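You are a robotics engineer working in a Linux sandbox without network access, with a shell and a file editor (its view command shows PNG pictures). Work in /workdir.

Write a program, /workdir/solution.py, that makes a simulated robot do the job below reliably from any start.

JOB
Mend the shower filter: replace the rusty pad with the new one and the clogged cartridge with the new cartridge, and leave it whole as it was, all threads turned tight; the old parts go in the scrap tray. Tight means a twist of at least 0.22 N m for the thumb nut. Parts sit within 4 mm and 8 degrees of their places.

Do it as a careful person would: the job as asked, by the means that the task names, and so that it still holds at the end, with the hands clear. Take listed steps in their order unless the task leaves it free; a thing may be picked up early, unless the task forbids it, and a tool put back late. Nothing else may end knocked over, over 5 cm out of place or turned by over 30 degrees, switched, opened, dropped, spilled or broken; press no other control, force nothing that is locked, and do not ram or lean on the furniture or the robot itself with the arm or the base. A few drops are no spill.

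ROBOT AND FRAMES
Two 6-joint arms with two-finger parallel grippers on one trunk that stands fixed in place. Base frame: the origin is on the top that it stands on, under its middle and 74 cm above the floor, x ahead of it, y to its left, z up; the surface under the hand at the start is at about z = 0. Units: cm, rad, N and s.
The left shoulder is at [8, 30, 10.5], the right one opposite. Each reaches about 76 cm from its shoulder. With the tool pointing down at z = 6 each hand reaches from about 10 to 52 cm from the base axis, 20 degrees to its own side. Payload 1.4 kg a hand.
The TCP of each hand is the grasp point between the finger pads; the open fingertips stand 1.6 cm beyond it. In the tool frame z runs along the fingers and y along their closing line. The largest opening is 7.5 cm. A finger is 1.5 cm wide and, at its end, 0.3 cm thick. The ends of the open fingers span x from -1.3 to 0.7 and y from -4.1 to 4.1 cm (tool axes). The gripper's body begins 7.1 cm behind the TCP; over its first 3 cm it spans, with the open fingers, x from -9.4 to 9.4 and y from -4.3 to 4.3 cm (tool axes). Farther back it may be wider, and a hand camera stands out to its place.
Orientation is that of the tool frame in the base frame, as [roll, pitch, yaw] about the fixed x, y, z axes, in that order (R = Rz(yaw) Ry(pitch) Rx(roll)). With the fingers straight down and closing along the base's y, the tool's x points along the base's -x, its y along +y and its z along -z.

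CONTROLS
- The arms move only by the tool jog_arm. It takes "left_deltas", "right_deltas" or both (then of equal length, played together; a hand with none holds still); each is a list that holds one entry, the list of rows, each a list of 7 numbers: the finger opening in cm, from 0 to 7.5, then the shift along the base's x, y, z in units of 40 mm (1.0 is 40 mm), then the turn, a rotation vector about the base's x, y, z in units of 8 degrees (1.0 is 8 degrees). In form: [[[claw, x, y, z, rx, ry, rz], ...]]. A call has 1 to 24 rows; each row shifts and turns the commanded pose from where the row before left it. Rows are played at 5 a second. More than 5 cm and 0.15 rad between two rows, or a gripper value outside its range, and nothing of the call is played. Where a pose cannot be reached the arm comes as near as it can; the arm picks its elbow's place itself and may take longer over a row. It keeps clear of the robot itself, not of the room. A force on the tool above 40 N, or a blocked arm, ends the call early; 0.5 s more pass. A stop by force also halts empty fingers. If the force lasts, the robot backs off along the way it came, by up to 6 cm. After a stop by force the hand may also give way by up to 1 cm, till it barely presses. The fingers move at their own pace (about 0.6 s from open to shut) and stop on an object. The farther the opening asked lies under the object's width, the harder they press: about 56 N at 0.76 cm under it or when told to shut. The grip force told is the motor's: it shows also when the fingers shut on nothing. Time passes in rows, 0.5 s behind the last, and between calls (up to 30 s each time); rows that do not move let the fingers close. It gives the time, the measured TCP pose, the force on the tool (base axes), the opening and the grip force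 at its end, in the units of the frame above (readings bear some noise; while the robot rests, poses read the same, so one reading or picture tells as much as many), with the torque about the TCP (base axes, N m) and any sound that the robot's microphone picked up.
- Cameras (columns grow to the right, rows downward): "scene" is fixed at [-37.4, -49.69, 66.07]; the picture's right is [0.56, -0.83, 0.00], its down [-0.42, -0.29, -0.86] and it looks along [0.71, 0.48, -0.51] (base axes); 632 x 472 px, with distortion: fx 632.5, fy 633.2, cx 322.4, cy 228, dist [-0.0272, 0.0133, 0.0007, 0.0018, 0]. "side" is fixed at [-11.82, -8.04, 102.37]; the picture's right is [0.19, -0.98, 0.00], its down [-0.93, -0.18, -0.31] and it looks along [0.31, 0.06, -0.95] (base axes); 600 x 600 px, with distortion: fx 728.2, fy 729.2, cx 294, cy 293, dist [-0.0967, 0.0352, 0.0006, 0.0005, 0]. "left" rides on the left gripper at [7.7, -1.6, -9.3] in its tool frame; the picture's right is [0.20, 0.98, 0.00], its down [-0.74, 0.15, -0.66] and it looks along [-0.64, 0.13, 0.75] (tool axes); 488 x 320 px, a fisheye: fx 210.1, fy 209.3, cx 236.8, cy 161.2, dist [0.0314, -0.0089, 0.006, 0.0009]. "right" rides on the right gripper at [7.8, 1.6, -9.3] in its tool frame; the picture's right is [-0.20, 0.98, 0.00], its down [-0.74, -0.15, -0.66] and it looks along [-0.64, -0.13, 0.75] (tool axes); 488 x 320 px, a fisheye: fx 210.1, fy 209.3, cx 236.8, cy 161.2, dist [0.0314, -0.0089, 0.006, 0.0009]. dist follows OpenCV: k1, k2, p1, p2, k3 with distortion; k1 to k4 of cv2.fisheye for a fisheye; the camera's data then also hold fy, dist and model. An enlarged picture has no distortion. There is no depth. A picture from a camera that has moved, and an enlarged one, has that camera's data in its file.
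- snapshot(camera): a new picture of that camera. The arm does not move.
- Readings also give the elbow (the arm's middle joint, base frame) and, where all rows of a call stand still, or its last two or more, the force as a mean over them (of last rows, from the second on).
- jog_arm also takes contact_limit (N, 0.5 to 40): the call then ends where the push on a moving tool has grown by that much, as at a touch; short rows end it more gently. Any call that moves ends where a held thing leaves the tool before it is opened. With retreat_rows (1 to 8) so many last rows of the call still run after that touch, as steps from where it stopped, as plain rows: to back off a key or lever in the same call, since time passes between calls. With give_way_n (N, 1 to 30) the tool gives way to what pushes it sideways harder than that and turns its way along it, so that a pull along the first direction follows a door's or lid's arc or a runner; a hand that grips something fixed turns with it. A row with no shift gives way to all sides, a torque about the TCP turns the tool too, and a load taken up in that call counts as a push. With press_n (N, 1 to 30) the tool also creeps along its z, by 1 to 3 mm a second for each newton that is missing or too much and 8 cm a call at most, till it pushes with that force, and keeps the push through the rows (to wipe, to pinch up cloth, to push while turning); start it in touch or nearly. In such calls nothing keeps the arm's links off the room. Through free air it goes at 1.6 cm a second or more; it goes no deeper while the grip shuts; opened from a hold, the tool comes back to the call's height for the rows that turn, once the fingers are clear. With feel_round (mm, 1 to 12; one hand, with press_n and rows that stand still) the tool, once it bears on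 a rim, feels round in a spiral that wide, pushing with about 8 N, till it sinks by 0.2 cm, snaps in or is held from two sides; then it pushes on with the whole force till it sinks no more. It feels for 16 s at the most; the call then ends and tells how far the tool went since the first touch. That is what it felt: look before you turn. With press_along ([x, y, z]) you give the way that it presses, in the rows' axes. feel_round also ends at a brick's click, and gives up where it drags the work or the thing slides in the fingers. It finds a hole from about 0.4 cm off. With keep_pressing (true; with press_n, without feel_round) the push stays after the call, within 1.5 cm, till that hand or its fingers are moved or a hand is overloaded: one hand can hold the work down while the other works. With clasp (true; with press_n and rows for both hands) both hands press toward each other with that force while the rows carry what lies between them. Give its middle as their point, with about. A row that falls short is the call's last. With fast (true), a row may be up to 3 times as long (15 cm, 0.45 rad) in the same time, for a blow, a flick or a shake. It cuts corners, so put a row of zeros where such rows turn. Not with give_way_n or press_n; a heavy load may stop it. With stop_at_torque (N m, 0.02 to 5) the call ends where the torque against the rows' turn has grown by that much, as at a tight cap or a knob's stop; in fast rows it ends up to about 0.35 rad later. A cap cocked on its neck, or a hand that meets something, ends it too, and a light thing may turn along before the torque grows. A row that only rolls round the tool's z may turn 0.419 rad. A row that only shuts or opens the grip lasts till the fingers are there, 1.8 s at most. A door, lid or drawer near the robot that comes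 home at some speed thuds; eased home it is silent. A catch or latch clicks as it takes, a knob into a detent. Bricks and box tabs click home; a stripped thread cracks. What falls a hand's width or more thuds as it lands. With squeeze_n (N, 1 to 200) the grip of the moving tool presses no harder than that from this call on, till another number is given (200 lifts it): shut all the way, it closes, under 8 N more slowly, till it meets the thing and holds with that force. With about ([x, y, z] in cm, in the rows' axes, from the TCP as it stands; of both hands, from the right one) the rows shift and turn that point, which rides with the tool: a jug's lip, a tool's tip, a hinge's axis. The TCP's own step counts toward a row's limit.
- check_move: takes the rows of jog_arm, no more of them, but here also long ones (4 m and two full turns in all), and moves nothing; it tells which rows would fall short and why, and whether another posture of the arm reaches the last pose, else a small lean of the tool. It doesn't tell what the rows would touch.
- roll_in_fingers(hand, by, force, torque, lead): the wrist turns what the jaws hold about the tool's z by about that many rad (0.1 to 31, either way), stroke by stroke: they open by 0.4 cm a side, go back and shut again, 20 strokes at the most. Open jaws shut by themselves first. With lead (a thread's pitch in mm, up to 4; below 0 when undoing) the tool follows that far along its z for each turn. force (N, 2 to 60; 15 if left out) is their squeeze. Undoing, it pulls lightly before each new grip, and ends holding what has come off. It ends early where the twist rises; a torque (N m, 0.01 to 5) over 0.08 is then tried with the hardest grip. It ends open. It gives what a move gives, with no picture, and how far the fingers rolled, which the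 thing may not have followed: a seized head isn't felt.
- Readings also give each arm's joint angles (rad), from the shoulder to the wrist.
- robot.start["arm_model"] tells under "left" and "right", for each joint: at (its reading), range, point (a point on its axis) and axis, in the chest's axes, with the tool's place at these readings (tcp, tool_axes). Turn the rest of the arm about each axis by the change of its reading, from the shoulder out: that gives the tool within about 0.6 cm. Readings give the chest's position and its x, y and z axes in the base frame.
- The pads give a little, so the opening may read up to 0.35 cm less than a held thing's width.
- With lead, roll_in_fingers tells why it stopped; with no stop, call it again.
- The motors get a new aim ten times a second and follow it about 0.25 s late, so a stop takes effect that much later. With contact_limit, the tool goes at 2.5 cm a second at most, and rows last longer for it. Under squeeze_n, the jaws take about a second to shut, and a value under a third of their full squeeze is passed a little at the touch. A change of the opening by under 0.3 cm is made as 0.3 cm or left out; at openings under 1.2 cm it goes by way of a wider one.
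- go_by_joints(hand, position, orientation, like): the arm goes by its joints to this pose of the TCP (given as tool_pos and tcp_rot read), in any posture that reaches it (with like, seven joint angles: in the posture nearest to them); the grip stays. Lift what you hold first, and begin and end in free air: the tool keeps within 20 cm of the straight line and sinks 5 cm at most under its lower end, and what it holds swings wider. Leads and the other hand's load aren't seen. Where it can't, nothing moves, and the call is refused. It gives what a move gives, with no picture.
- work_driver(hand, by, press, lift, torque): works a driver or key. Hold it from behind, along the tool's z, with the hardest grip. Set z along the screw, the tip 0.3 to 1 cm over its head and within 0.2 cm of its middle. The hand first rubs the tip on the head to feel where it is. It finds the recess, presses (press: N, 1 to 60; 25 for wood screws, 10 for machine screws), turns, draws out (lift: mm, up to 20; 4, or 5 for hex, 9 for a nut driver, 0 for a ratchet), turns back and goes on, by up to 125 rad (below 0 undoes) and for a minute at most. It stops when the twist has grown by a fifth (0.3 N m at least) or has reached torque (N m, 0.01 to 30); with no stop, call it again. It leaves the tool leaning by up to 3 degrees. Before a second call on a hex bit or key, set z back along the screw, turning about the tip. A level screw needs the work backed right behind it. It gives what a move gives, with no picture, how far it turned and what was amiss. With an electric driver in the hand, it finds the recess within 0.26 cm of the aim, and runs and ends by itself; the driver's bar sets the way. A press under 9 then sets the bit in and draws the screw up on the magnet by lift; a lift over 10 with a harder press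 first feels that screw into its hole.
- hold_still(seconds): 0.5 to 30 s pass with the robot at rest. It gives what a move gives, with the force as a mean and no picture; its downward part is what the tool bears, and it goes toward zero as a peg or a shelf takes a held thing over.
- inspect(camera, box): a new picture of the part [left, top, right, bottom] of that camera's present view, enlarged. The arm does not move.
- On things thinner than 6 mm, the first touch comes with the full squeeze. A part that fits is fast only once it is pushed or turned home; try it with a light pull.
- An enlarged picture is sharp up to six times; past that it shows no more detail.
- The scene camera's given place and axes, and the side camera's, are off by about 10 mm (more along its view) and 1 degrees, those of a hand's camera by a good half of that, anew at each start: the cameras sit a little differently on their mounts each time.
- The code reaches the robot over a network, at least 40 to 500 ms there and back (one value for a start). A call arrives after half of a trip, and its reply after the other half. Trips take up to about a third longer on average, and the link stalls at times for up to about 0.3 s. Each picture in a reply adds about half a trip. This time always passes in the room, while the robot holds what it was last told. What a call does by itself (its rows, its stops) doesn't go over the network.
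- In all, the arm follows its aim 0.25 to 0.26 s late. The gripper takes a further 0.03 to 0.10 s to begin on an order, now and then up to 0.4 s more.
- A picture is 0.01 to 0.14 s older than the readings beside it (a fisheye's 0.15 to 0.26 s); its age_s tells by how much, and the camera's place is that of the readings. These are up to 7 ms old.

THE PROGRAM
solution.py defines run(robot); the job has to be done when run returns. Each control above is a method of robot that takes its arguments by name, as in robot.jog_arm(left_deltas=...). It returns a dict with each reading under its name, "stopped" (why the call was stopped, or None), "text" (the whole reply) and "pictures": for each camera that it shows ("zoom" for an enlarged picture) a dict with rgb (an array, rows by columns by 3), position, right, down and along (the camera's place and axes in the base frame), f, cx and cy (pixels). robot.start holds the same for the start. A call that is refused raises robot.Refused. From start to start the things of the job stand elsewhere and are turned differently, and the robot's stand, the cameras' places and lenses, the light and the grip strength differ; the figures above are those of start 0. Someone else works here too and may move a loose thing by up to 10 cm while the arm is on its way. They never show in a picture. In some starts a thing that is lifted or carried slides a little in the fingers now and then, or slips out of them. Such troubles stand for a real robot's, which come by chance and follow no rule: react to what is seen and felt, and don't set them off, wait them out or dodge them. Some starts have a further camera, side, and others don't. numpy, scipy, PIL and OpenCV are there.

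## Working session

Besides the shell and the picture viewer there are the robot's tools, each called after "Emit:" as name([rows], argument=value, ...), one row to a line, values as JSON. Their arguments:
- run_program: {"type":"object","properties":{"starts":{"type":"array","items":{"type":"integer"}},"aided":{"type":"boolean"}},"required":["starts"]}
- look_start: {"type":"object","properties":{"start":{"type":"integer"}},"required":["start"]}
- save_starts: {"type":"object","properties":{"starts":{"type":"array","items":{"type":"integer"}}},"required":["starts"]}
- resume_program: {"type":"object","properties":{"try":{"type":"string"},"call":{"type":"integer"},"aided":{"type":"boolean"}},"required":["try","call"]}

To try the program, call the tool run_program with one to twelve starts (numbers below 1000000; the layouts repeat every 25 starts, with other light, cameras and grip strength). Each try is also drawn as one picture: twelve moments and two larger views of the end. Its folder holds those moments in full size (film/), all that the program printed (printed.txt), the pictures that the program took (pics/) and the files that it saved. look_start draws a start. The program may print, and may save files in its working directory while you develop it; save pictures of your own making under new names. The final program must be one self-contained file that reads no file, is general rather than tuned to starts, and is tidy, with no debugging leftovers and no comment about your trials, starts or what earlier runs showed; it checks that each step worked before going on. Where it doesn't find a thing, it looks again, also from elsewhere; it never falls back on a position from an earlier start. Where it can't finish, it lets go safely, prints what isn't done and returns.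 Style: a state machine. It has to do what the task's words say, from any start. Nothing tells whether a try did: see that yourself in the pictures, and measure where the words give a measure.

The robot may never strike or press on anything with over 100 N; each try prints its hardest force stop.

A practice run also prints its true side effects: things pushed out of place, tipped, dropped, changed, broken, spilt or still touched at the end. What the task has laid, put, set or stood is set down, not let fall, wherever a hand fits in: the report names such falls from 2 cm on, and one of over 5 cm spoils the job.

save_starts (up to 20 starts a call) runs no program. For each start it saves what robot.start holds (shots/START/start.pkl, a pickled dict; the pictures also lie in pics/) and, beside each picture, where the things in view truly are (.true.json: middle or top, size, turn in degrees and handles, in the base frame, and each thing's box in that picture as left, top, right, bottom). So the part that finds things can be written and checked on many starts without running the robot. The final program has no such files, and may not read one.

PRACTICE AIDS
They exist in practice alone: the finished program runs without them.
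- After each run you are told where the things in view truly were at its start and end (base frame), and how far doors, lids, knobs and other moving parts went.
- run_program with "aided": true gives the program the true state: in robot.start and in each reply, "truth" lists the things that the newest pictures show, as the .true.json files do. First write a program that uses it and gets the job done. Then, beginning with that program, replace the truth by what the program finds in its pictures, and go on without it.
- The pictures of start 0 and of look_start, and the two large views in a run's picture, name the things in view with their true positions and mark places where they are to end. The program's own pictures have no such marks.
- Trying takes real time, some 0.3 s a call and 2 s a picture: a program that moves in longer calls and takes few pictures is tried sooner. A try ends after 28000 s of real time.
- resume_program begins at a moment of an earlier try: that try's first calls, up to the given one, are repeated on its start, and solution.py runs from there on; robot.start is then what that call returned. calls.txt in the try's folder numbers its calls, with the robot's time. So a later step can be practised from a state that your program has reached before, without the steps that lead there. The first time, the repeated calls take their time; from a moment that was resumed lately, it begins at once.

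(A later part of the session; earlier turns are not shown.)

```bash
cd /workdir/dev; wc -l src/*.py; cat /workdir/solution.py; cat src/10_head.py src/30_cam.py src/40_models.py
```

```text
    68 src/10_head.py
   134 src/20_kin.py
   297 src/30_cam.py
   133 src/40_models.py
   102 src/50_room.py
   292 src/60_arm.py
   511 src/65_bench.py
   202 src/70_plan.py
   456 src/80_job.py
  2195 total
import sys; sys.path.insert(0,'/workdir/dev')
import tracer
def run(robot): tracer.dropping(robot)
"""Mends the shower filter: strips the rod, scraps the old pad and cartridge, rebuilds it with the new ones.

All lengths are in cm. The joint readings are corrected by a model that is fitted to the hand cameras' views of
the filter; every part is found again just before it is taken, and measured in the fingers before it is threaded.
"""
from dataclasses import dataclass, replace
from itertools import product

import cv2
import numpy as np
from scipy.sparse.csgraph import dijkstra
from scipy.spatial.distance import cdist
from scipy.spatial.transform import Rotation

UP = np.array([0.0, 0.0, 1.0])
deg = np.radians


class Trouble(Exception):
    """A step did not work."""


def turn(vector):
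    vector = np.array(vector, float)
    return Rotation.from_rotvec(vector.reshape(-1, 3)).as_matrix().reshape(vector.shape + (3,))


def turn_of(matrix):
    return Rotation.from_matrix(matrix).as_rotvec()


def about_z(angle):
    return turn(np.multiply.outer(angle, UP))


def heading(vector):
    return np.arctan2(vector[..., 1], vector[..., 0])


def length(vector):
    return np.linalg.norm(vector, axis=-1)


def unit(vector):
    return vector / (length(vector)[..., None] + 1e-12)


def wrap(angle):
    return (angle + np.pi) % (2 * np.pi) - np.pi


def at_height(point, z):
    return np.array([point[0], point[1], z])


def apply(rot, vector):
    return (rot @ vector[..., None])[..., 0]


def inverse(rot):
    return np.swapaxes(rot, -1, -2)


def small_turn(rot):
    """The turn vector of a small rotation, quickly."""
    return 0.5 * (rot - inverse(rot))[..., [2, 0, 1], [1, 2, 0]]


# ---------------------------------------------------------------- pictures

# Weights of red, green and blue in which a thing stands out from its background.
CHANNELS = {"dark": [-1 / 3] * 3, "bright": [1 / 3] * 3, "red": [1, -0.5, -0.5], "green": [-0.7, 1, -0.3],
            "blue": [-0.7, -0.3, 1], "slate": [-0.7, -0.3, 0.3], "yellow": [0.5, 0.5, -1],
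            "tint": [-1, 0.3, 0.7], "paper": [1 / 3] * 3}


class View:
    """A picture with its lens and its camera's place; the rows of axes are right, down and along."""

    def __init__(self, picture, eye=None, axes=None):
        self.lens = picture
        self.rgb = picture["rgb"].astype(np.float32)
        self.eye = np.array(picture["position"], float) if eye is None else eye
        self.axes = np.array([picture[k] for k in ("right", "down", "along")]) if axes is None else axes
        self.f = picture["f"]
        self.blocked = lambda points: np.zeros(points.shape[:-1], bool)
        self.clear = np.ones(self.rgb.shape[:2], np.uint8)
        self._channels = {}
        if picture.get("model") == "fisheye":
            rows, columns = self.clear.shape
            self.clear = cv2.circle(0 * self.clear, (columns // 2, rows // 2), int(0.48 * columns), 1, -1)

    def project(self, points):
        lens, d = self.lens, (points - self.eye) @ self.axes.T
        if lens.get("model") == "fisheye":
            r = np.hypot(d[..., 0], d[..., 1]) + 1e-9
            a = np.arctan2(r, d[..., 2])
            scale = a * np.polyval([*lens["dist"][::-1], 1], np.minimum(a, 1.5) ** 2) / r
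            x, y = d[..., 0] * scale, d[..., 1] * scale
        else:
            depth = np.maximum(d[..., 2], 0.01)
            x, y = d[..., 0] / depth, d[..., 1] / depth
            if "dist" in lens:
                k1, k2, p1, p2, k3 = lens["dist"]
                r2 = np.minimum(x * x + y * y, 1.0)
                g = 1 + k1 * r2 + k2 * r2 ** 2 + k3 * r2 ** 3
                x, y = x * g + 2 * p1 * x * y + p2 * (r2 + 2 * x * x), y * g + p1 * (r2 + 2 * y * y) + 2 * p2 * x * y
        return np.stack([lens["cx"] + self.f * x, lens["cy"] + lens.get("fy", self.f) * y], -1)

    def shows(self, pixels, border=3):
        last = np.array(self.clear.shape[::-1]) - 1
        cells = np.clip(pixels, 0, last).astype(int)
        return ((pixels > border) & (pixels < last - border)).all(-1) & (self.clear[cells[..., 1], cells[..., 0]] > 0)

    def mask_hand(self):
        """Leaves out the pixels in which the hand hides what lies far off."""
        across, down = np.mgrid[-1.3:1.3:0.01, -0.5:1:0.01]
        rays = np.stack([np.sin(across) * np.cos(down), np.sin(down), np.cos(across) * np.cos(down)], -1)
        points = self.eye + 50 * rays @ self.axes
        for pixel in self.project(points[self.blocked(points)]).astype(int).tolist():
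            cv2.circle(self.clear, pixel, 5, 0, -1)
        return self

    def channel(self, name, blur=0.9):
        if (name, blur) not in self._channels:
            image = self.rgb if name == "any" else self.rgb @ np.array(CHANNELS[name], np.float32)
            if name == "tint":
                image *= 375 / (self.rgb.mean(-1) + 25)
            elif name == "paper":
                image = 100 * np.maximum(image / self.table_level(), 1.1)
            self._channels[name, blur] = cv2.GaussianBlur(image, (0, 0), blur)
        return self._channels[name, blur]

    def sample(self, name, pixels, blur=0.9):
        flat = pixels.reshape(-1, 2).astype(np.float32)
        grid = np.resize(flat, (-(-len(flat) // 1024), 1024, 2))
        values = cv2.remap(self.channel(name, blur), grid, None, cv2.INTER_LINEAR, borderMode=cv2.BORDER_REPLICATE)
        return values.reshape(-1, *values.shape[2:])[:len(flat)].reshape(pixels.shape[:-1] + values.shape[2:])

    def table_level(self):
        """How bright the table is."""
        pixels = self.project(np.mgrid[0:45, -45:45, 0:1].reshape(3, -1).T.astype(float))
        return float(np.median(self.sample("bright", pixels[self.shows(pixels)])))


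@dataclass
class Edges:
    """Points on a model's edges with their directions; the model's side is the higher one in the channel."""
    points: np.ndarray
    along: np.ndarray
    outward: np.ndarray
    channel: str
    weight: float = 1.0

    def only(self, mask):
        return Edges(self.points[mask], self.along[mask], self.outward[mask], self.channel, self.weight)

    def clear_of(self, eye, cylinders):
        """Without the points that lie behind upright cylinders (radius, bottom, top) on the model's axis."""
        seen = np.ones(len(self.points), bool)
        for cylinder in cylinders:
            seen &= ~behind_cylinder(self.points, eye, *cylinder)
        return self.only(seen)

    def in_view(self, view, rot, pos):
        """The points' pixels, and there the edge's direction and its outward normal."""
        world = self.points @ rot.T + pos
        pixels = view.project(world)
        along = unit(view.project(world + 0.01 * self.along @ rot.T) - pixels)
        normal = along[:, ::-1] * [1, -1]
        outward = view.project(world + 0.01 * self.outward @ rot.T) - pixels
        return pixels, along, normal * np.sign((outward * normal).sum(1))[:, None]


def joined(pieces, channel, weight=1.0):
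    return Edges(*(np.vstack(column) for column in zip(np.zeros((3, 0, 3)), *pieces)), channel, weight)


def line(start, end, outward, count, inset=0.1):
    start, end = np.array(start, float), np.array(end, float)
    points = start + np.linspace(inset, 1 - inset, count)[:, None] * (end - start)
    return points, np.tile(unit(end - start), (count, 1)), np.tile(np.array(outward, float), (count, 1))


def circle(radius, z, count, sense=1):
    a = (np.arange(count) + 0.5) * 2 * np.pi / count
    radial = np.c_[np.cos(a), np.sin(a), 0 * a]
    return radius * radial + z * UP, np.cross(UP, radial), sense * radial


def behind_cylinder(points, eye, radius, bottom, top):
    ray = eye - points
    rise = np.where(np.abs(ray[..., 2]) < 1e-9, 1e-9, ray[..., 2])
    a, b = (bottom - points[..., 2]) / rise, (top - points[..., 2]) / rise
    first, last = np.maximum(np.minimum(a, b), 0), np.minimum(np.maximum(a, b), 1)
    nearest = -(points[..., :2] * ray[..., :2]).sum(-1) / ((ray[..., :2] ** 2).sum(-1) + 1e-9)
    nearest = np.clip(nearest, first, np.maximum(first, last))
    return (last > first) & (length(points[..., :2] + nearest[..., None] * ray[..., :2]) < radius)


def outline(profile, eye, count=48, sides=5):
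    """The silhouette of a convex solid of revolution with the profile (radius, z), as pieces of edges."""
    profile = np.array(profile, float)
    radial, along, _ = circle(1.0, 0.0, count)
    corners = radial[:, None] * profile[None, :, :1] + UP * profile[None, :, 1:]
    sight = np.arctan2(eye[2] - corners[..., 2], ((eye - corners) * radial[:, None]).sum(-1))
    sight = wrap(sight - sight[:, :1]) + sight[:, :1]
    pieces, each = [], np.arange(count)
    for corner, sense in ((sight.argmax(1), -1), (sight.argmin(1), 1)):
        slope = sight[each, corner] + sense * np.pi / 2
        outward = radial * np.cos(slope)[:, None] + UP * np.sin(slope)[:, None]
        points = corners[each, corner]
        good = (np.cos(slope) > 0.02) & (np.abs(np.sin(slope)) > 0.03)
        good &= ((points - UP * profile[:, 1].mean()) * outward).sum(1) > 0
        pieces.append((points[good], along[good], outward[good]))
    radius = profile[:, 0].max()
    wall = profile[profile[:, 0] == radius, 1]
    return pieces + flanks(radius, wall.min(), wall.max(), eye, sides)


def flanks(radius, bottom, top, eye, count):
    """The two straight sides of an upright cylinder's silhouette."""
    if not count or length(eye[:2]) < 1.2 * radius:
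        return []
    outwards = about_z(heading(eye) + np.array([-1, 1]) * np.arccos(radius / length(eye[:2])))[:, :, 0]
    return [line(radius * out + bottom * UP, radius * out + top * UP, out, count, 0.5 / count) for out in outwards]


def edge_candidates(view, edges, pixels, along, normal, reach):
    """Offsets along the normals and strengths of the four best steps in the picture near each pixel."""
    steps = np.arange(-reach - 1, reach + 1.01, 0.5)
    strip = (pixels[:, None, None] + steps[:, None, None] * normal[:, None, None]
             + 1.2 * np.arange(-2, 3)[:, None] * along[:, None, None])
    values = view.sample(edges.channel, strip).mean(2)
    drop = values[:, :-2] - values[:, 2:]
    if edges.channel == "any":
        drop = np.sqrt((drop ** 2).mean(-1))
    before, here, after = drop[:, :-2], drop[:, 1:-1], drop[:, 2:]
    peaks = np.where((here >= before) & (here > after), np.maximum(here, 0), 0)
    best = np.arange(len(pixels))[:, None], np.argsort(-peaks, 1)[:, :4]
    between = (before - after)[best] / np.minimum((before - 2 * here + after)[best], -1e-6)
    return steps[2:-2][best[1]] + 0.25 * np.clip(between, -1, 1), peaks[best]


@dataclass
class Fit:
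    """A model's pose, the information on its (turn, shift), and the shares of its edges that were found."""
    rot: np.ndarray
    pos: np.ndarray
    information: np.ndarray
    score: float = 0.0
    shares: tuple = ()
    count: int = 0

    def doubt(self):
        """How loosely the picture fixes the place of a thing that stands on the table."""
        return np.sqrt(np.trace(np.linalg.inv(self.information[2:5, 2:5] + 1e-3 * np.eye(3))[1:, 1:]))


def fit_edges(view, model, rot, pos, spread, reaches=(10, 5, 3), about=None):
    """Pulls the model's edges onto the picture's; spread is the pose's uncertainty (turn, shift) about a pose."""
    prior_rot, prior_pos = about or (rot, pos)
    prior = np.diag(np.array(spread, float) ** -2) if np.ndim(spread) == 1 else np.linalg.inv(spread)
    for reach in reaches:
        groups = []
        for edges in model(rot.T @ (view.eye - pos)):
            world = edges.points @ rot.T + pos
            edges = edges.only(view.shows(view.project(world), 4) & ~view.blocked(world))
            if len(edges.points):
                pixels, along, normal = edges.in_view(view, rot, pos)
                groups.append((edges, pixels, normal, *edge_candidates(view, edges, pixels, along, normal, reach)))
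            else:
                groups.append(None)
        if not any(groups):
            return Fit(rot, pos, np.zeros((6, 6)))
        for width in (0.5 * reach, 0.35 * reach, 0.25 * reach, max(0.7, 0.18 * reach)):
            information, pull, found = np.zeros((6, 6)), np.zeros(6), []
            for edges, pixels, normal, offsets, strengths in filter(None, groups):
                arms = edges.points @ rot.T
                now = view.project(arms + pos)
                slopes = ((view.project(arms + pos + 1e-3 * np.eye(3)[:, None]) - now) * normal).sum(-1).T * 1e3
                slopes = np.c_[np.cross(arms, slopes), slopes]
                misses = offsets - ((now - pixels) * normal).sum(1)[:, None]
                belief = strengths ** 2 / (strengths ** 2 + 2.5 ** 2) * np.exp(-0.5 * (misses / width) ** 2)
                belief *= np.sqrt(strengths / (strengths.max(1, keepdims=True) + 1e-6))
                belief /= belief.sum(1, keepdims=True) + 0.15
                weight = edges.weight / (2 * max(width, 1.0)) ** 2
                information += weight * slopes.T @ (slopes * belief.sum(1)[:, None])
                pull += weight * slopes.T @ (belief * misses).sum(1)
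                found.append(belief.sum(1) > 0.5)
            away = np.r_[turn_of(rot @ prior_rot.T), pos - prior_pos]
            step = np.linalg.solve(information + prior, pull - prior @ away)
            rot, pos = turn(step[:3]) @ rot, pos + step[3:]
    shares, hits = iter([hit.mean() for hit in found]), np.concatenate(found)
    return Fit(rot, pos, information, hits.mean(), tuple(next(shares) if g else np.nan for g in groups), len(hits))


def contrast(view, model, rots, places, eye, grain):
    """How well the model, as seen from eye in its own frame, stands out at each of many poses (0 to 1)."""
    blur = round(float(np.clip(0.6 * grain * view.f / np.median(length(places - view.eye)), 0.7, 12)), 1)
    total, weights = np.zeros(len(places)), 0.0
    for edges in model(eye):
        if not len(edges.points):
            continue
        inner, outer = (np.einsum("nij,kj->nki", rots, edges.points + s * grain * edges.outward) + places[:, None]
                        for s in (-1, 1))
        pixels = view.project(inner), view.project(outer)
        step = view.sample(edges.channel, pixels[0], blur) - view.sample(edges.channel, pixels[1], blur)
        if edges.channel == "any":
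            step = np.abs(step).mean(-1)
        seen = view.shows(pixels[0]) & view.shows(pixels[1])
        if len(places) < 1000:
            seen &= ~view.blocked(inner)
        total += edges.weight * (seen * step / (np.abs(step) + 10)).sum(1)
        weights += edges.weight * len(edges.points)
    return total / weights


def slide(view, model, rot, pos, span, deep=0.0, frame=None):
    """The position where the model stands out best, within span along two axes of a frame and deep along its third,
    which is the line of sight unless told otherwise."""
    if frame is None:
        sight = unit(pos - view.eye)
        across = unit(np.cross(sight, view.axes[1]))
        frame = np.array([across, np.cross(sight, across), sight])
    while True:
        grain = span / 8
        offsets = np.stack(np.meshgrid(*[np.linspace(-span, span, 17)] * 2, np.unique([-deep, 0, deep])), -1)
        places = pos + offsets.reshape(-1, 3) @ frame
        rots = np.broadcast_to(rot, (len(places), 3, 3))
        pos = places[contrast(view, model, rots, places, rot.T @ (view.eye - pos), grain).argmax()]
        if grain < 0.12:
            return pos
        span, deep = 2.5 * grain, deep / 2


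def scan(view, model, centre, span, grain, yaws=(0.0,), least=0.15, from_eye=True):
    """The four best places (position, yaw) of a model on the table; the yaws that are tried count from the eye's
    direction, or else from the base's x."""
    axes = [np.arange(c - s, c + s + 1e-6, grain) for c, s in zip(centre[:2], np.broadcast_to(span, 2))]
    places = np.stack(np.meshgrid(*axes, [0.0]), -1).reshape(-1, 3)
    if from_eye:
        places = places[view.shows(view.project(places + UP), -20)]
    if not len(places):
        return []
    places = places[np.argsort(length(places - view.eye))]
    angles = np.add.outer(yaws, heading(view.eye - places) * from_eye)
    table = np.zeros(angles.shape)
    for band in np.array_split(np.arange(len(places)), len(places) // 1500 + 1):
        middle = band[len(band) // 2]
        for row, angle in zip(table, angles):
            eye = about_z(-angle[middle]) @ (view.eye - places[middle])
            row[band] = contrast(view, model, about_z(angle[band]), places[band], eye, grain)
    scores, best = table.max(0), []
    while len(best) < 4 and scores.max() > least:
        i = scores.argmax()
        best.append((places[i], angles[table[:, i].argmax(), i]))
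        scores[length(places - places[i]) < 3] = -1
    return best


def in_pixels(view, pos, *sizes):
    return [max(3, round(size * view.f / length(pos - view.eye))) for size in sizes]


# ---------------------------------------------------------------- what the things look like

def puck(radius, bottom, top, chamfer=0.07):
    return [(radius - chamfer, bottom), (radius, bottom + chamfer), (radius, top - chamfer), (radius - chamfer, top)]


def plate_edges(eye, cylinders, count=20):
    pieces, bevel = [], 0.12
    for outward, half, side in (((1, 0, 0), 4.5, 5.0), ((-1, 0, 0), 4.5, 5.0),
                                ((0, 1, 0), 5.0, 4.5), ((0, -1, 0), 5.0, 4.5)):
        outward = np.array(outward, float)
        corner = outward * (half - bevel) + UP * (bevel if eye @ outward > half else 0.6 - bevel)
        along = np.cross(UP, outward)
        normal = unit(np.cross(along, eye - corner))
        middle = corner + bevel * normal
        pieces.append(line(middle - side * along, middle + side * along, normal, count, 0.05))
    edges = joined(pieces, "slate").clear_of(eye, [(3.75, 0.6, 4.1), *cylinders])
    under_ports = np.abs(edges.points[:, 0] + (eye[0] - edges.points[:, 0]) * 2.0 / eye[2]) < 1.6
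    return edges.only(~under_ports)


def crown_model(eye):
    """The round upper end of the whole filter: nut, ring and disc."""
    nut, ring = (1.85, 15.55, 17.0), (1.35, 14.2, 15.1)
    return [joined(outline(puck(1.77, 15.6, 16.9, 0.1), eye, 20, 2), "dark"),
            joined(outline(puck(1.3, 14.2, 15.1), eye, 20, 2), "red").clear_of(eye, [nut]),
            joined(outline(puck(2.25, 12.0, 13.2), eye, 20, 2), "green").clear_of(eye, [nut, ring])]


def whole_filter_model(eye):
    nut = (1.85, 15.55, 17.0)
    return [plate_edges(eye, [(3.0, 4.0, 14.2), nut]),
            joined(outline(puck(1.77, 15.6, 16.9, 0.1), eye, 48, 4), "dark", 0.5).clear_of(eye, []),
            joined(outline(puck(1.3, 14.2, 15.1), eye, 48, 4), "red").clear_of(eye, [nut])]


def tray_model(eye):
    pieces = []
    for quarter in range(4):
        outward, along = about_z(quarter * np.pi / 2).T[:2]
        facing = eye @ outward > 7.5
        middle = outward * (7.3 if facing else 7.5) + UP * (0.2 if facing else 2.9)
        pieces.append(line(middle - 7 * along, middle + 7 * along, unit(np.cross(along, eye - middle)), 12))
    return [joined(pieces, "yellow")]


def leaflet_model(eye):
    """The leaflet's printed face; its own x points away from the reader."""
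    a, b, c, d = (-9.65, 21, 0.1), (-9.65, -21, 0.1), (5.5, -21, 26.5), (5.5, 21, 26.5)
    return [joined([line(a, b, (-0.5, 0, -0.87), 14, 0.03), line(b, c, (0, -1, 0), 10, 0.04),
                    line(c, d, (0.5, 0, 0.87), 14, 0.03), line(d, a, (0, 1, 0), 10, 0.04)], "paper")]


def finger_model(width):
    pieces = []
    for s in (-1, 1):
        def at(x, y, z):
            return x, s * (width / 2 + y), z
        front, back, outer = at(0.514, 0.06, 1.63), at(-0.77, 0.06, 1.6), at(0.514, 0.33, 1.57)
        bend = at(0.514, 0.816, -1.125)
        pieces += [line(front, back, (0, -s, 0.3), 5), line(back, at(-3.39, 0.133, -1.5), (0, -s, 0), 14),
                   line(outer, bend, (0, s, 0), 12), line(bend, at(0.514, 2.22, -4.5), (0, s, 0), 12),
                   line(at(0.514, 0.09, 1.57), at(0.514, 0.3, 1.57), (0.3, 0, 1), 4)]
    edges = joined(pieces, "dark")
    return lambda eye: [edges]


def rim(radius, z, eye, count, near, sense=1):
    """The half of a circle that is near the eye, or far from it."""
    points, along, outward = circle(radius, z, count, sense)
    facing = points[:, :2] @ unit(eye[:2]) / radius
    keep = facing > 0.2 if near else facing < -0.2
    return points[keep], along[keep], outward[keep]


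def hole(radius, z, eye, count, channel="bright", weight=0.5, side=1):
    """A bore's mouth, which shows only from its own side."""
    edges = joined([circle(radius, z, count // 3, -1)], channel, weight)
    return edges.only(np.full(len(edges.points), side * (eye[2] - z) > 0.2 * length(eye[:2])))


def nut_model(eye, count=48):
    return [joined(outline(puck(1.77, 0.5, 1.8, 0.1), eye, count, count // 12), "dark"),
            hole(0.42, 1.75, eye, count, weight=1.0), hole(0.42, 0.05, eye, count, weight=1.0, side=-1)]


def ring_model(eye, count=48):
    return [joined(outline(puck(1.3, 0, 0.9), eye, count, count // 12), "red"), hole(0.5, 0.87, eye, count, "any")]


def disc_model(eye, count=48):
    return [joined(outline(puck(2.21, 0, 1.2), eye, count, count // 12), "green"), hole(0.5, 1.17, eye, count)]


def bell_ends(eye, count):
    ends = joined(outline([(2.9, 0), (2.53, 10.17)], eye, count, 0), "tint")
    return ends.only(np.abs(unit(ends.points[:, :2]) @ unit(eye[:2])) > 0.25)


def bell_model(eye, count=48):
    ends = bell_ends(eye, count)
    return [joined([rim(2.92, 0, eye, count, True), *flanks(2.88, 1, 9, eye, count // 4)], "dark"),
            joined([rim(2.55, 0, eye, count, True)], "tint"), ends.only(ends.points[:, 2] > 5)]


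def free_bell_model(eye, count=48):
    """Where the bell does not stand on its mouth, that shows as a paler patch."""
    return [bell_ends(eye, count), joined([rim(2.48, 0, eye, count, eye[2] < 0, -1)], "tint")]


def tipped_bell_model(eye, count=48):
    return [*free_bell_model(eye, count), joined(flanks(2.88, 1, 9, eye, count // 4), "tint")]


def cartridge_model(eye, count=48):
    foot = joined(outline(puck(2.2, 0, 0.5), eye, count, 1), "blue")
    return [joined(outline(puck(2.2, 5.5, 6.0), eye, count, 1), "blue"), hole(0.5, 5.97, eye, count),
            foot.clear_of(eye, [(2.05, 0.5, 5.5), (2.25, 5.5, 6.0)])]


def new_pad_model(eye, count=48):
    return [joined([circle(2.13, 1.97, count)], "bright"), hole(0.5, 1.97, eye, count, weight=1.0)]


def pad_model(eye, count=48):
    return [joined(outline(puck(2.15, 0, 2), eye, count, count // 12), "any"), hole(0.5, 1.97, eye, count, weight=1.0)]


def mapped(edges, matrix, shift):
    return [Edges(e.points @ matrix.T + shift, e.along @ matrix.T, e.outward @ matrix.T, e.channel, e.weight)
            for e in edges]
```

```bash
cd /workdir/dev; cat src/65_bench.py
```

```text
# ---------------------------------------------------------------- the parts, and the bench that they stand on

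TIP = 16.3                  # the height of the rod's end
OVER_TIP = 1.3              # how far above it a part is carried
FILTER_BOXES = (4.5, 5, 0.8), (1.4, 6.2, 3.6)
TRAY_FLOOR = 0.4
PAD_MIDDLE = 0.76           # from the finger tips
GOOD_FIT, SURE_FIT = 0.55, 0.72
PITCH = 0.125
NUT_TRAVEL = 0.78           # from its seat to the end of the thread
YAWS = deg(np.r_[-135, -127.5, -120:121:15, 127.5, 135])
TABLE_MIDDLE, TABLE_SPAN = np.array([22.0, 0.0, 0.0]), (28, 54)
LEAFLET_MIDDLE, LEAFLET_SPAN = np.array([52.0, 0.0, 0.0]), (20, 32)
LOOKOUTS = [(0.6, 17, 22, 0, -0.31, 0), (1.25, 17, 22, 0, -0.31, 0), (-0.1, 17, 22, 0, -0.31, 0),
            (-0.6, 19, 21, 0, -0.2, 0), (0.2, 20, 21, 0, -0.12, 0), (0.9, 20, 21, 0, -0.12, 0)]
REST = (-0.7, 20, 24, 0, -0.4, 0)


@dataclass
class Hold:
    """The pose of a part's base in the tool's frame."""
    rot: np.ndarray
    pos: np.ndarray

    def tool(self, arm, base, yaw):
        """The tool's pose that rests the part on base; the yaw is counted from the base's bearing."""
        rot = about_z(arm.bearing(base) + yaw) @ self.rot.T
        return base - apply(rot, self.pos), rot


@dataclass(eq=False)
class Part:
    """A round part. It rests on its base, the point under its middle, tipped toward its yaw by its pitch: 0 degrees
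    when it stands, 90 or -90 when it lies, 180 upside down. Its place is rod, table, tray, hand or unknown."""
    name: str
    model: object
    radius: float
    height: float
    seat: float             # the height of its base on the rod
    grip: float             # how far above its base the finger tips take it
    squeeze: float
    rod_tilts: tuple        # the tool's tilts, in degrees, that keep the gripper clear of the rod
    tilts: tuple
    place: str = "rod"
    base: np.ndarray = None
    pitch: int = 0
    yaw: float = 0.0
    soft: bool = False
    rusty: bool = None      # tells an old part from the new one of the same shape
    sided: bool = False     # whether its ends differ
    held_model: object = None
    tipped_model: object = None
    gates: tuple = (TIP,)   # the heights of its base at which it may catch on its way down the rod

    @property
    def opening(self):
        return 2 * self.radius + 1.7

    @property
    def size(self):
        return np.hypot(self.radius, self.height / 2)

    @property
    def lying(self):
        return abs(self.pitch) == 90

    @property
    def top(self):
        return 2 * self.radius if self.lying else self.height

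    @property
    def footprint(self):
        return self.size if self.lying else self.radius

    @property
    def slip(self):
        """How far it may slide down in the fingers and still be held."""
        return 0.75 * (self.top - self.tips()[2])

    def tipped(self, angle):
        return replace(self, pitch=(self.pitch + angle + 90) % 360 - 90)

    def ways(self):
        """All pitches and yaws that describe it as it rests."""
        ways = [self, replace(self.tipped(180), yaw=self.yaw + np.pi)] if self.lying else [self]
        return ways if self.sided else ways + [way.tipped(180) for way in ways]

    def frame(self):
        """The rotation and position of its own frame in that of its base."""
        rot = turn([0, deg(self.pitch), 0])
        return rot, self.top / 2 * UP - self.height / 2 * rot[:, 2]

    def edges(self, eye, count=48):
        if self.pitch * eye[0] < 0 and not self.sided:
            return self.tipped(180).edges(eye, count)
        rot, pos = self.frame()
        special = self.tipped_model if self.pitch else self.held_model if self.place == "hand" else None
        return mapped((special or self.model)(rot.T @ (eye - pos), count), rot, pos)

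    def tips(self):
        """Where the finger tips take it, seen from its base."""
        if self.lying:
            rot, pos = self.frame()
            return pos + (self.grip + PAD_MIDDLE) * rot[:, 2] - PAD_MIDDLE * UP
        return UP * (min(self.grip, self.height - 1.38) if self.pitch else self.grip)

    def hold(self, tilt, lean=0):
        """The hold at a tilt of the tool; a part that lies may also be taken with the tool leaning round it."""
        rot = tool_rot(0.0, deg(tilt)).T
        middle = [-0.18 - PAD_MIDDLE * deg(tilt), 0, 1.6] + rot @ (self.top / 2 * UP - self.tips())
        rot = rot @ turn([deg(lean), 0, 0])
        return Hold(rot, middle - self.top / 2 * rot[:, 2])

    def yaws(self, arm):
        """The yaws from which it can be taken."""
        return wrap(self.yaw - arm.bearing(self.base[None])) if self.lying else YAWS

    def hover(self, place):
        """How far above its grip the hand, full or empty, is clear of the place."""
        above = self.top - self.tips()[2]
        if place == "rod":
            return max(TIP + OVER_TIP - self.seat, above + 1.6)
        return max(above + 2.4, 4.6 if place == "tray" else 3.0)

    def balls(self, hold):
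        """Balls in the tool's frame that fill the held part, also where it would be after sliding down."""
        radius, (rot, pos) = min(self.radius, self.height / 2), self.frame()
        levels = np.linspace(radius, self.height - radius, 3)
        centres = np.unique(np.vstack([circle(self.radius - radius, z, 8)[0] for z in levels]).round(3), axis=0)
        centres = np.vstack([centres @ rot.T + pos - sunk * UP for sunk in (0, self.slip)])
        return np.c_[centres @ hold.rot.T + hold.pos, np.full(len(centres), radius)]

    def post(self, base):
        return Post(base, self.footprint + 0.3, base[2] + self.top)

    def put(self, fit):
        self.base, self.yaw = fit.pos + self.top / 2 * (fit.rot[:, 2] - UP), heading(fit.rot[:, 0])


def lean_of(rot):
    return np.arccos(min(1.0, rot[2, 2]))


def best_fit(fits, good_enough):
    """The first of the fits that is good enough, else the best."""
    tried = []
    for fit in fits:
        tried.append(fit)
        if fit.score > good_enough:
            break
    return max(tried, key=lambda fit: fit.score)


def zoom_on(arm, part, base, span):
    return arm.zoom(base + part.top / 2 * UP, 1.15 * part.size + span)


def fit_level(view, part, base, span):
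    """The fit of a part that rests level within span of base; one that makes no sense scores nothing."""
    rot, spread = about_z(part.yaw), [0.015, 0.015, 0.25 if part.lying else 0.001, span, span, 0.3]
    start = slide(view, part.edges, rot, base, span, frame=np.eye(3))
    reaches = in_pixels(view, start, *[0.7] * part.lying, 0.3, 0.16, 0.09)
    starts = start + np.outer([0, 0.4, -0.4], unit(at_height(view.eye - start, 0)))
    fit = best_fit((fit_edges(view, part.edges, rot, pos, spread, reaches, (rot, base)) for pos in starts), 0.8)
    fit.score *= fit.count > 35 and lean_of(fit.rot) < deg(6) and abs(fit.pos[2] - base[2]) < 1.2
    return fit


def fit_propped(view, part, base, span, lean):
    """The fit of a part that leans on something; only a very good one scores."""
    rot, sight = about_z(part.yaw) @ turn([0, lean, 0]), unit(view.eye - base)
    rise = max(0.0, 0.3 + part.size * abs(lean) - base[2])
    start = slide(view, part.edges, rot, base + part.top / 2 * (UP - rot[:, 2]) + rise * sight, span)
    reaches = in_pixels(view, start, 0.7, 0.4, 0.25, 0.16, 0.09)
    fit = fit_edges(view, part.edges, rot, start, [0.2, 0.2, 0.25 if part.lying else 0.001, 1.2, 1.2, 1.2], reaches)
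    fit.score *= fit.score > 0.8 and fit.count > 50 and lean_of(fit.rot) < deg(35) and -0.5 < fit.pos[2] < 3.5
    return fit


def fit_part(view, part, base, span):
    level = fit_level(view, part, base, span)
    leans = (0, 0.3, -0.3) if level.score < SURE_FIT and part.base is not None else ()
    return best_fit([level, *(fit_propped(view, part, base, span, lean) for lean in leans)], 1.0)


def look_at(arm, part, base, span):
    """The fit of a part that rests within span of base, or None."""
    fit = fit_part(zoom_on(arm, part, base, span), part, base, span)
    return fit if fit.score > GOOD_FIT else None


def look_in_fingers(arm, part, hold):
    """How the part now sits in the fingers, or None if the picture does not tell."""
    pos, rot = arm.pose()
    frame, base = rot @ hold.rot, pos + rot @ hold.pos
    view = arm.zoom(base + (part.top - part.slip) / 2 * frame[:, 2], 1.2 * part.size + 0.8 + part.slip / 2)
    squash = np.diag([1, (arm.width + 0.1) / (2 * part.radius) if part.soft else 1, 1])
    both, pivot, wide = np.kron(np.eye(2), frame), pos + rot[:, 2], max(1.2, part.slip)

    def model(eye):
        return mapped(part.edges(eye), squash, 0.0)

    def fit_from(angle, span):
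        swing, loose = turn(angle * frame[:, 1]), max(0.8, span)
        spread = both @ np.diag(np.array([0.03, 0.12 + abs(angle), 0.001, loose, 0.12, loose]) ** 2) @ both.T
        start = pivot + swing @ (base - pivot)
        if span:
            start = slide(view, model, swing @ frame, start, span, frame=frame.T[[0, 2, 1]])
        reaches = in_pixels(view, base, 0.3, 0.16, 0.09)
        return fit_edges(view, model, swing @ frame, start, spread, reaches, (frame, base))

    fit = best_fit(map(fit_from, [0, 0, 0.2, -0.2, 0.4, -0.4, 0.6, -0.6, 0.8, -0.8], [0] + [wide] * 9), 0.78)
    if fit.score < (SURE_FIT if part.held_model else GOOD_FIT):
        return None
    return Hold(rot.T @ fit.rot, rot.T @ (fit.pos - pos))


def looks_rusty(view, part):
    """Whether the side of the part that faces the camera is brown."""
    rot, pos = part.frame()
    rot, pos = about_z(part.yaw) @ rot, part.base + about_z(part.yaw) @ pos
    wall = rim(part.radius - 0.15, 0.55 * part.height, rot.T @ (view.eye - pos), 24, True)[0][2:-2]
    red, _, blue = np.median(view.sample("any", view.project(wall @ rot.T + pos)), 0)
    return red > 1.7 * blue


def find_square(view, model, guesses, doubt=0.5):
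    """The best fit of the tray or the leaflet to a picture, or None."""
    spread = [0.003, 0.003, 0.1, 1.5, 1.5, 0.1]
    fits = [fit_edges(view, model, about_z(yaw), pos, spread, in_pixels(view, pos, 2, 1, 0.6)) for pos, yaw in guesses]
    fits = [fit for fit in fits if fit.score > 0.78 and fit.score * fit.count > 18 and fit.doubt() < doubt]
    return max(fits, key=lambda fit: fit.score * fit.count, default=None)


def table_pose(fit):
    return at_height(fit.pos, heading(fit.rot[:, 0]))


class Bench:
    """What is known of the things on the table, and the looks that find it out."""

    def __init__(self, robot):
        self.arms = [Arm(robot, side, self.obstacles) for side in ("left", "right")]
        self.site = self.tray = self.leaflet = None       # each (x, y, yaw)
        self.site_spread, self.leaflet_fits = [4.0, 4.0, 0.15], []
        rigid = dict(rod_tilts=(-25, -35), tilts=(-25, -35, -10, 8, 26))
        pad = dict(rod_tilts=(20, 26, 31), tilts=(-25, 20, 26, -10, -35, 5, 31), soft=True)
        self.parts = [
            Part("thumb nut", nut_model, 1.8, 1.8, 15.1, 0.9, 45, **rigid, sided=True),
            Part("sealing ring", ring_model, 1.3, 0.9, 14.2, 0.34, 18, **rigid),
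            Part("filter bell", bell_model, 2.9, 10.2, 4.0, 5.5, 25, (-30, -38), (-30, -38, -15, 5, 26), sided=True,
                 held_model=free_bell_model, tipped_model=tipped_bell_model, gates=(13.2, 6.5)),
            Part("spreader disc", disc_model, 2.25, 1.2, 12.0, 0.38, 20, **rigid),
            Part("clogged cartridge", cartridge_model, 2.2, 6.0, 6.0, 3.8, 18, **rigid, rusty=True),
            Part("rusty pad", pad_model, 2.15, 2.0, 4.0, 0.45, 5, **pad, rusty=True),
            Part("new pad", new_pad_model, 2.15, 2.0, 4.0, 0.45, 3, **pad, rusty=False, place="unknown",
                 tipped_model=pad_model),
            Part("new cartridge", cartridge_model, 2.2, 6.0, 6.0, 3.8, 18, **rigid, rusty=False, place="unknown")]

    # ---- what stands where

    def on_rod(self, z):
        return at_height(self.site, z)

    def filter_body(self):
        if self.site is None:
            return []
        plate, ports = (box((-x, -y, 0), (x, y, z), self.site[2], self.on_rod(0)) for x, y, z in FILTER_BOXES)
        return [plate, ports, Post(self.site, 3.8, 4.1), Post(self.site, 0.5, TIP),
                *[Post(self.site, part.radius, part.seat + part.height) for part in self.parts if part.place == "rod"]]

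    def tray_body(self, hollow=False):
        if self.tray is None:
            return []
        low, middle = (7.0 if hollow else -7.5, -7.5, 0), at_height(self.tray, 0)
        return [box(low, (7.5, 7.5, 3), self.tray[2] + side * np.pi / 2, middle) for side in range(4 if hollow else 1)]

    def furniture(self):
        leaflet = [] if self.leaflet is None else [leaflet_block(self.leaflet[2], at_height(self.leaflet, 0))]
        shifts = [at_height(arm.calibration.foot_shift(), 0) for arm in self.arms]
        feet = [arm.foot + shift for arm, shift in zip(self.arms, shifts)]
        plates = [box((-5, -11, 0), (5, 11, 6.5), 0.0, foot) for foot in feet]
        return [Post(np.mean(shifts, 0), 5.5, 80), *[Post(foot, 5, 12) for foot in feet], *plates, *leaflet]

    def loose(self, but=None):
        return [part.post(part.base) for part in self.parts if part.place in ("table", "tray") and part.name != but]

    def obstacles(self, arm):
        return [Block([(UP, 0 * UP)], np.eye(3), 0 * UP), *self.furniture(), *self.filter_body(), *self.tray_body(),
                *self.loose(), *[other.body(other.q) for other in self.arms if other is not arm]]

    def resting_arms(self, but):
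        return [arm.body(arm.posture(arm.mirrored(REST))) for arm in self.arms if arm is not but]

    def go(self, arm, stance):
        arm.travel_to(arm.mirrored(stance))

    def make_way(self, arm):
        for other in self.arms:
            if other is not arm:
                self.go(other, REST)

    # ---- calibration

    def recalibrate(self):
        site = np.zeros(3) if self.site is None else self.site
        site = calibrate([arm.calibration for arm in self.arms], site, self.site_spread)
        if self.site is not None:
            self.site = site

    def fix_site(self):
        """From here on the filter is the landmark that everything else is measured from."""
        self.site_spread = [0.01, 0.01, 0.001]
        for part in self.parts:
            if part.place == "rod":
                part.base = self.on_rod(part.seat)

    def sight_fingers(self, arm):
        pos, rot = arm.pose()
        view, model = View(arm.zoom(pos + rot[:, 2], 5).lens, *arm.calibration.mount()), finger_model(OPEN)
        start = slide(view, model, np.eye(3), np.zeros(3), 1.6, 0.8)
        fit = fit_edges(view, model, np.eye(3), start, [0.01] * 3 + [0.7] * 3)
        if fit.score > 0.6:
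            arm.calibration.add(None, None, view, fit, of_fingers=True)
            self.recalibrate()
        return fit.score > 0.6

    def sight_filter(self, arm, site=None):
        """Adds a sighting of the whole filter; the fewer the arm has, the farther it searches."""
        known = min(2, arm.calibration.count())
        site = self.site if site is None else site
        view, foot = arm.zoom(at_height(site, 8), (15, 12, 11)[known]), at_height(site, 0)
        starts = [turn(k * deg(4) * axis) for axis in np.eye(3) for k in (-1, 1)] if known < 2 else []
        if self.site is None:
            starts += list(about_z(deg(np.arange(12, 180, 12))))
        best = None
        for start in [np.eye(3), *starts]:
            rot = start @ about_z(site[2])
            pos = slide(view, whole_filter_model, rot, foot, (8, 3, 1.5)[known], (4, 1.5, 0)[known])
            fit = fit_edges(view, whole_filter_model, rot, pos, [0.08] * 3 + [2] * 3, (14, 8, 4, 3))
            if best is None or fit.score > best.score:
                best = fit
            if best.score > 0.85:
                break
        if best.score < SURE_FIT or not min(best.shares) > 0.5:
            return False
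        if self.site is None:
            self.site = at_height(best.pos + 8 * best.rot[:, 2], heading(best.rot[:, 0]))
        arm.calibration.add(arm.q, arm.slack, view, best)
        self.recalibrate()
        return True

    def find_filter(self):
        for stance in LOOKOUTS:
            for arm in self.arms:
                self.go(arm, stance)
                guesses = scan(arm.snapshot(), crown_model, TABLE_MIDDLE, (20, 30), 0.6)
                if any(self.sight_filter(arm, base) for base, _ in guesses):
                    return
                self.go(arm, LOOKOUTS[0])
        raise Trouble("the filter is nowhere to be seen")

    def sight_all_round(self, arm, count, careful=False):
        """Adds sightings from postures that are as unlike each other as can be."""
        seen = 0
        for attempt in range(2 * count):
            stances = arm.viewpoints(self.on_rod(8), 9, (20, 55 if careful else 42), careful)
            if seen == count or not len(stances):
                break
            postures = arm.reach(stances)[0]
            novelty = length((postures[:, None] - arm.visited) * [2.5, 1, 1, 1, 1, 0.5]).min(1)
            if arm.calibration.count() == 0:
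                novelty = np.minimum(novelty, 0.3 * attempt) - np.abs(stances[:, 3])
            arm.travel_to(stances[np.argmax(novelty - 0.12 * length(postures - arm.q))])
            arm.visited.append(arm.q)
            seen += self.sight_filter(arm)
        if arm.calibration.count() < 3:
            raise Trouble(f"the {arm.side} camera does not make out the filter")

    # ---- finding things

    def find_leaflet(self, view):
        """Takes the pose on which enough of its edges agree, in this picture and those before."""
        yaws = deg(np.arange(-32, 33, 4))
        guesses = scan(view, leaflet_model, LEAFLET_MIDDLE, LEAFLET_SPAN, 1.2, yaws, 0.2, from_eye=False)
        fit = find_square(view, leaflet_model, guesses)
        if fit is not None:
            self.leaflet_fits.append(fit)
            poses = np.array([table_pose(each) for each in self.leaflet_fits])
            weights = np.array([each.score ** 2 * each.count for each in self.leaflet_fits])
            weights = weights * (length((poses[:, None] - poses) * [1, 1, 25]) < 4)
            weights = weights[weights.sum(1).argmax()]
            if weights.sum() > 32:
                self.leaflet = np.average(poses, 0, weights)

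    def find_tray(self, view, centre=TABLE_MIDDLE, span=TABLE_SPAN, doubt=0.5):
        guesses = scan(view, tray_model, centre, span, 1.2, deg(np.arange(-45, 45, 9)), 0.3)
        fit = find_square(view, tray_model, guesses, doubt)
        if fit is not None:
            self.tray = table_pose(fit)
        return fit is not None

    def search_tray(self):
        centre = at_height(self.tray, 0)
        if not self.look_round(centre, 12, lambda arm: self.find_tray(arm.snapshot(), centre, 13)):
            self.tray = None
            raise Trouble("the scrap tray is not where it was")

    def tray_shift(self, arm):
        """Sees the tray anew and tells how far it lies from where it was; what it holds has gone with it."""
        before, contents = self.tray, [part for part in self.parts if part.place == "tray"]
        if not self.find_tray(arm.snapshot(), before, 13):
            self.search_tray()
        shift, swing = at_height(self.tray - before, 0), about_z(wrap(4 * (self.tray[2] - before[2])) / 4)
        for part in contents if length(shift) > 1.5 else ():
            part.base = at_height(self.tray, 0) + swing @ (part.base - at_height(before, 0))
        return shift

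    def find_part(self, arm, view, part, centre=TABLE_MIDDLE, span=TABLE_SPAN):
        """Looks in a picture for the part; one that was in hand before may have fallen over."""
        others = [*self.furniture(), *self.filter_body(), *self.loose(part.name)]
        ways = [(0, 0.45, [0.0])] + [(90, 0.6, deg(np.arange(-90, 90, 15)))] * (part.base is not None)
        for pitch, grain, yaws in ways:
            guess = replace(part, pitch=pitch)
            for base, guess.yaw in scan(view, lambda eye: guess.edges(eye, 18), centre, span, grain, yaws, 0.42):
                if min(thing.distance(base + UP) for thing in others) < 0 or self.behind_leaflet(base + UP, view.eye):
                    continue
                seen = self.identify(arm, guess, base)
                if seen is not None:
                    part.base, part.pitch, part.yaw = seen.base, seen.pitch, seen.yaw
                    part.place = "tray" if self.in_tray(seen.base) else "table"
                    return True
        return False

    def identify(self, arm, guess, base):
        """The part as a close look shows it, if that leaves no doubt what it is and which way round."""
        view = zoom_on(arm, guess, base, 1.2)
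        ways = [guess.tipped(angle) for angle in ((0, 180) if guess.sided else (0,))]
        fits = [fit_part(view, way, base, 1.2) for way in ways]
        shares = [fit.score and np.nanmean(fit.shares) for fit in fits]
        seen, fit = ways[np.argmax(shares)], fits[np.argmax(shares)]
        seen.put(fit)
        least = SURE_FIT if guess.held_model else GOOD_FIT + 0.1 * bool(seen.pitch)
        if fit.score < least or guess.sided and np.ptp(shares) < 0.1:
            return None
        return seen if guess.rusty is None or guess.rusty == looks_rusty(view, seen) else None

    def find_on_rod(self, arm, part):
        """Looks whether the part sits in its place; the nut may be anywhere on its thread."""
        travel, part.pitch = NUT_TRAVEL if part.model is nut_model else 0.0, 0
        fit = look_at(arm, part, self.on_rod(part.seat + travel / 2), 0.5)
        if fit is None or length(fit.pos[:2] - self.site[:2]) > 0.7 or fit.pos[2] > part.seat + travel + 0.6:
            return False
        part.base, part.place = self.on_rod(np.clip(fit.pos[2], part.seat, part.seat + travel)), "rod"
        return True

    def in_tray(self, point):
        return any(thing.distance(at_height(point, 1)) < 0 for thing in self.tray_body())

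    def behind_leaflet(self, point, eye):
        return self.leaflet is not None and leaflet_block(self.leaflet[2], at_height(self.leaflet, 0)).hides(point, eye)

    def missing(self):
        names = [name for name, pose in (("leaflet", self.leaflet), ("scrap tray", self.tray)) if pose is None]
        return names + [part.name for part in self.parts if part.place == "unknown"]

    def look_round(self, centre, radius, finds):
        """Looks at a place from one viewpoint after another, until finds(arm) is true; tells whether it is."""
        for arm in sorted(self.arms, key=lambda each: length(each.pose()[0] - centre)):
            self.make_way(arm)
            stances, eyes = arm.viewpoints(centre, radius, (20, 42)), []
            for _ in range(3 if len(stances) else 0):
                places = arm.pose_at(stances)[0]
                novelty = np.min([length(places - eye) for eye in eyes], 0) if eyes else 0
                best = np.argmax(novelty - 0.3 * length((stances - arm.stance(*arm.pose())) * STANCE_SCALE))
                eyes.append(places[best])
                arm.travel_to(stances[best])
                if finds(arm):
                    return True
        return False

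    def search_near(self, part):
        """Looks for a part round the place where it last was, and first on the rod if that was there."""
        last = part.base
        if length(last - self.on_rod(last[2])) < 3.5:
            middle = self.on_rod(part.seat + part.height / 2)
            if self.look_round(middle, part.size + 2, lambda arm: self.find_on_rod(arm, part)):
                return
        self.look_round(at_height(last, 0), 9, lambda arm: self.find_part(arm, arm.snapshot(), part, last, 16))

    def survey(self):
        """Looks over the table from one lookout after another, until nothing is missing."""
        if not self.missing():
            return
        for lookouts in (LOOKOUTS[:3], LOOKOUTS[3:]):
            for arm in self.arms[::-1]:
                self.make_way(arm)
                for stance in lookouts:
                    self.go(arm, stance)
                    view = arm.snapshot()
                    self.find_leaflet(view)
                    if self.tray is None:
                        self.find_tray(view, doubt=2.0)
                    for part in self.parts:
                        if part.place == "unknown":
                            self.find_part(arm, view, part)
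                    if not self.missing():
                        return
        raise Trouble("not to be seen: " + ", ".join(self.missing()))
```

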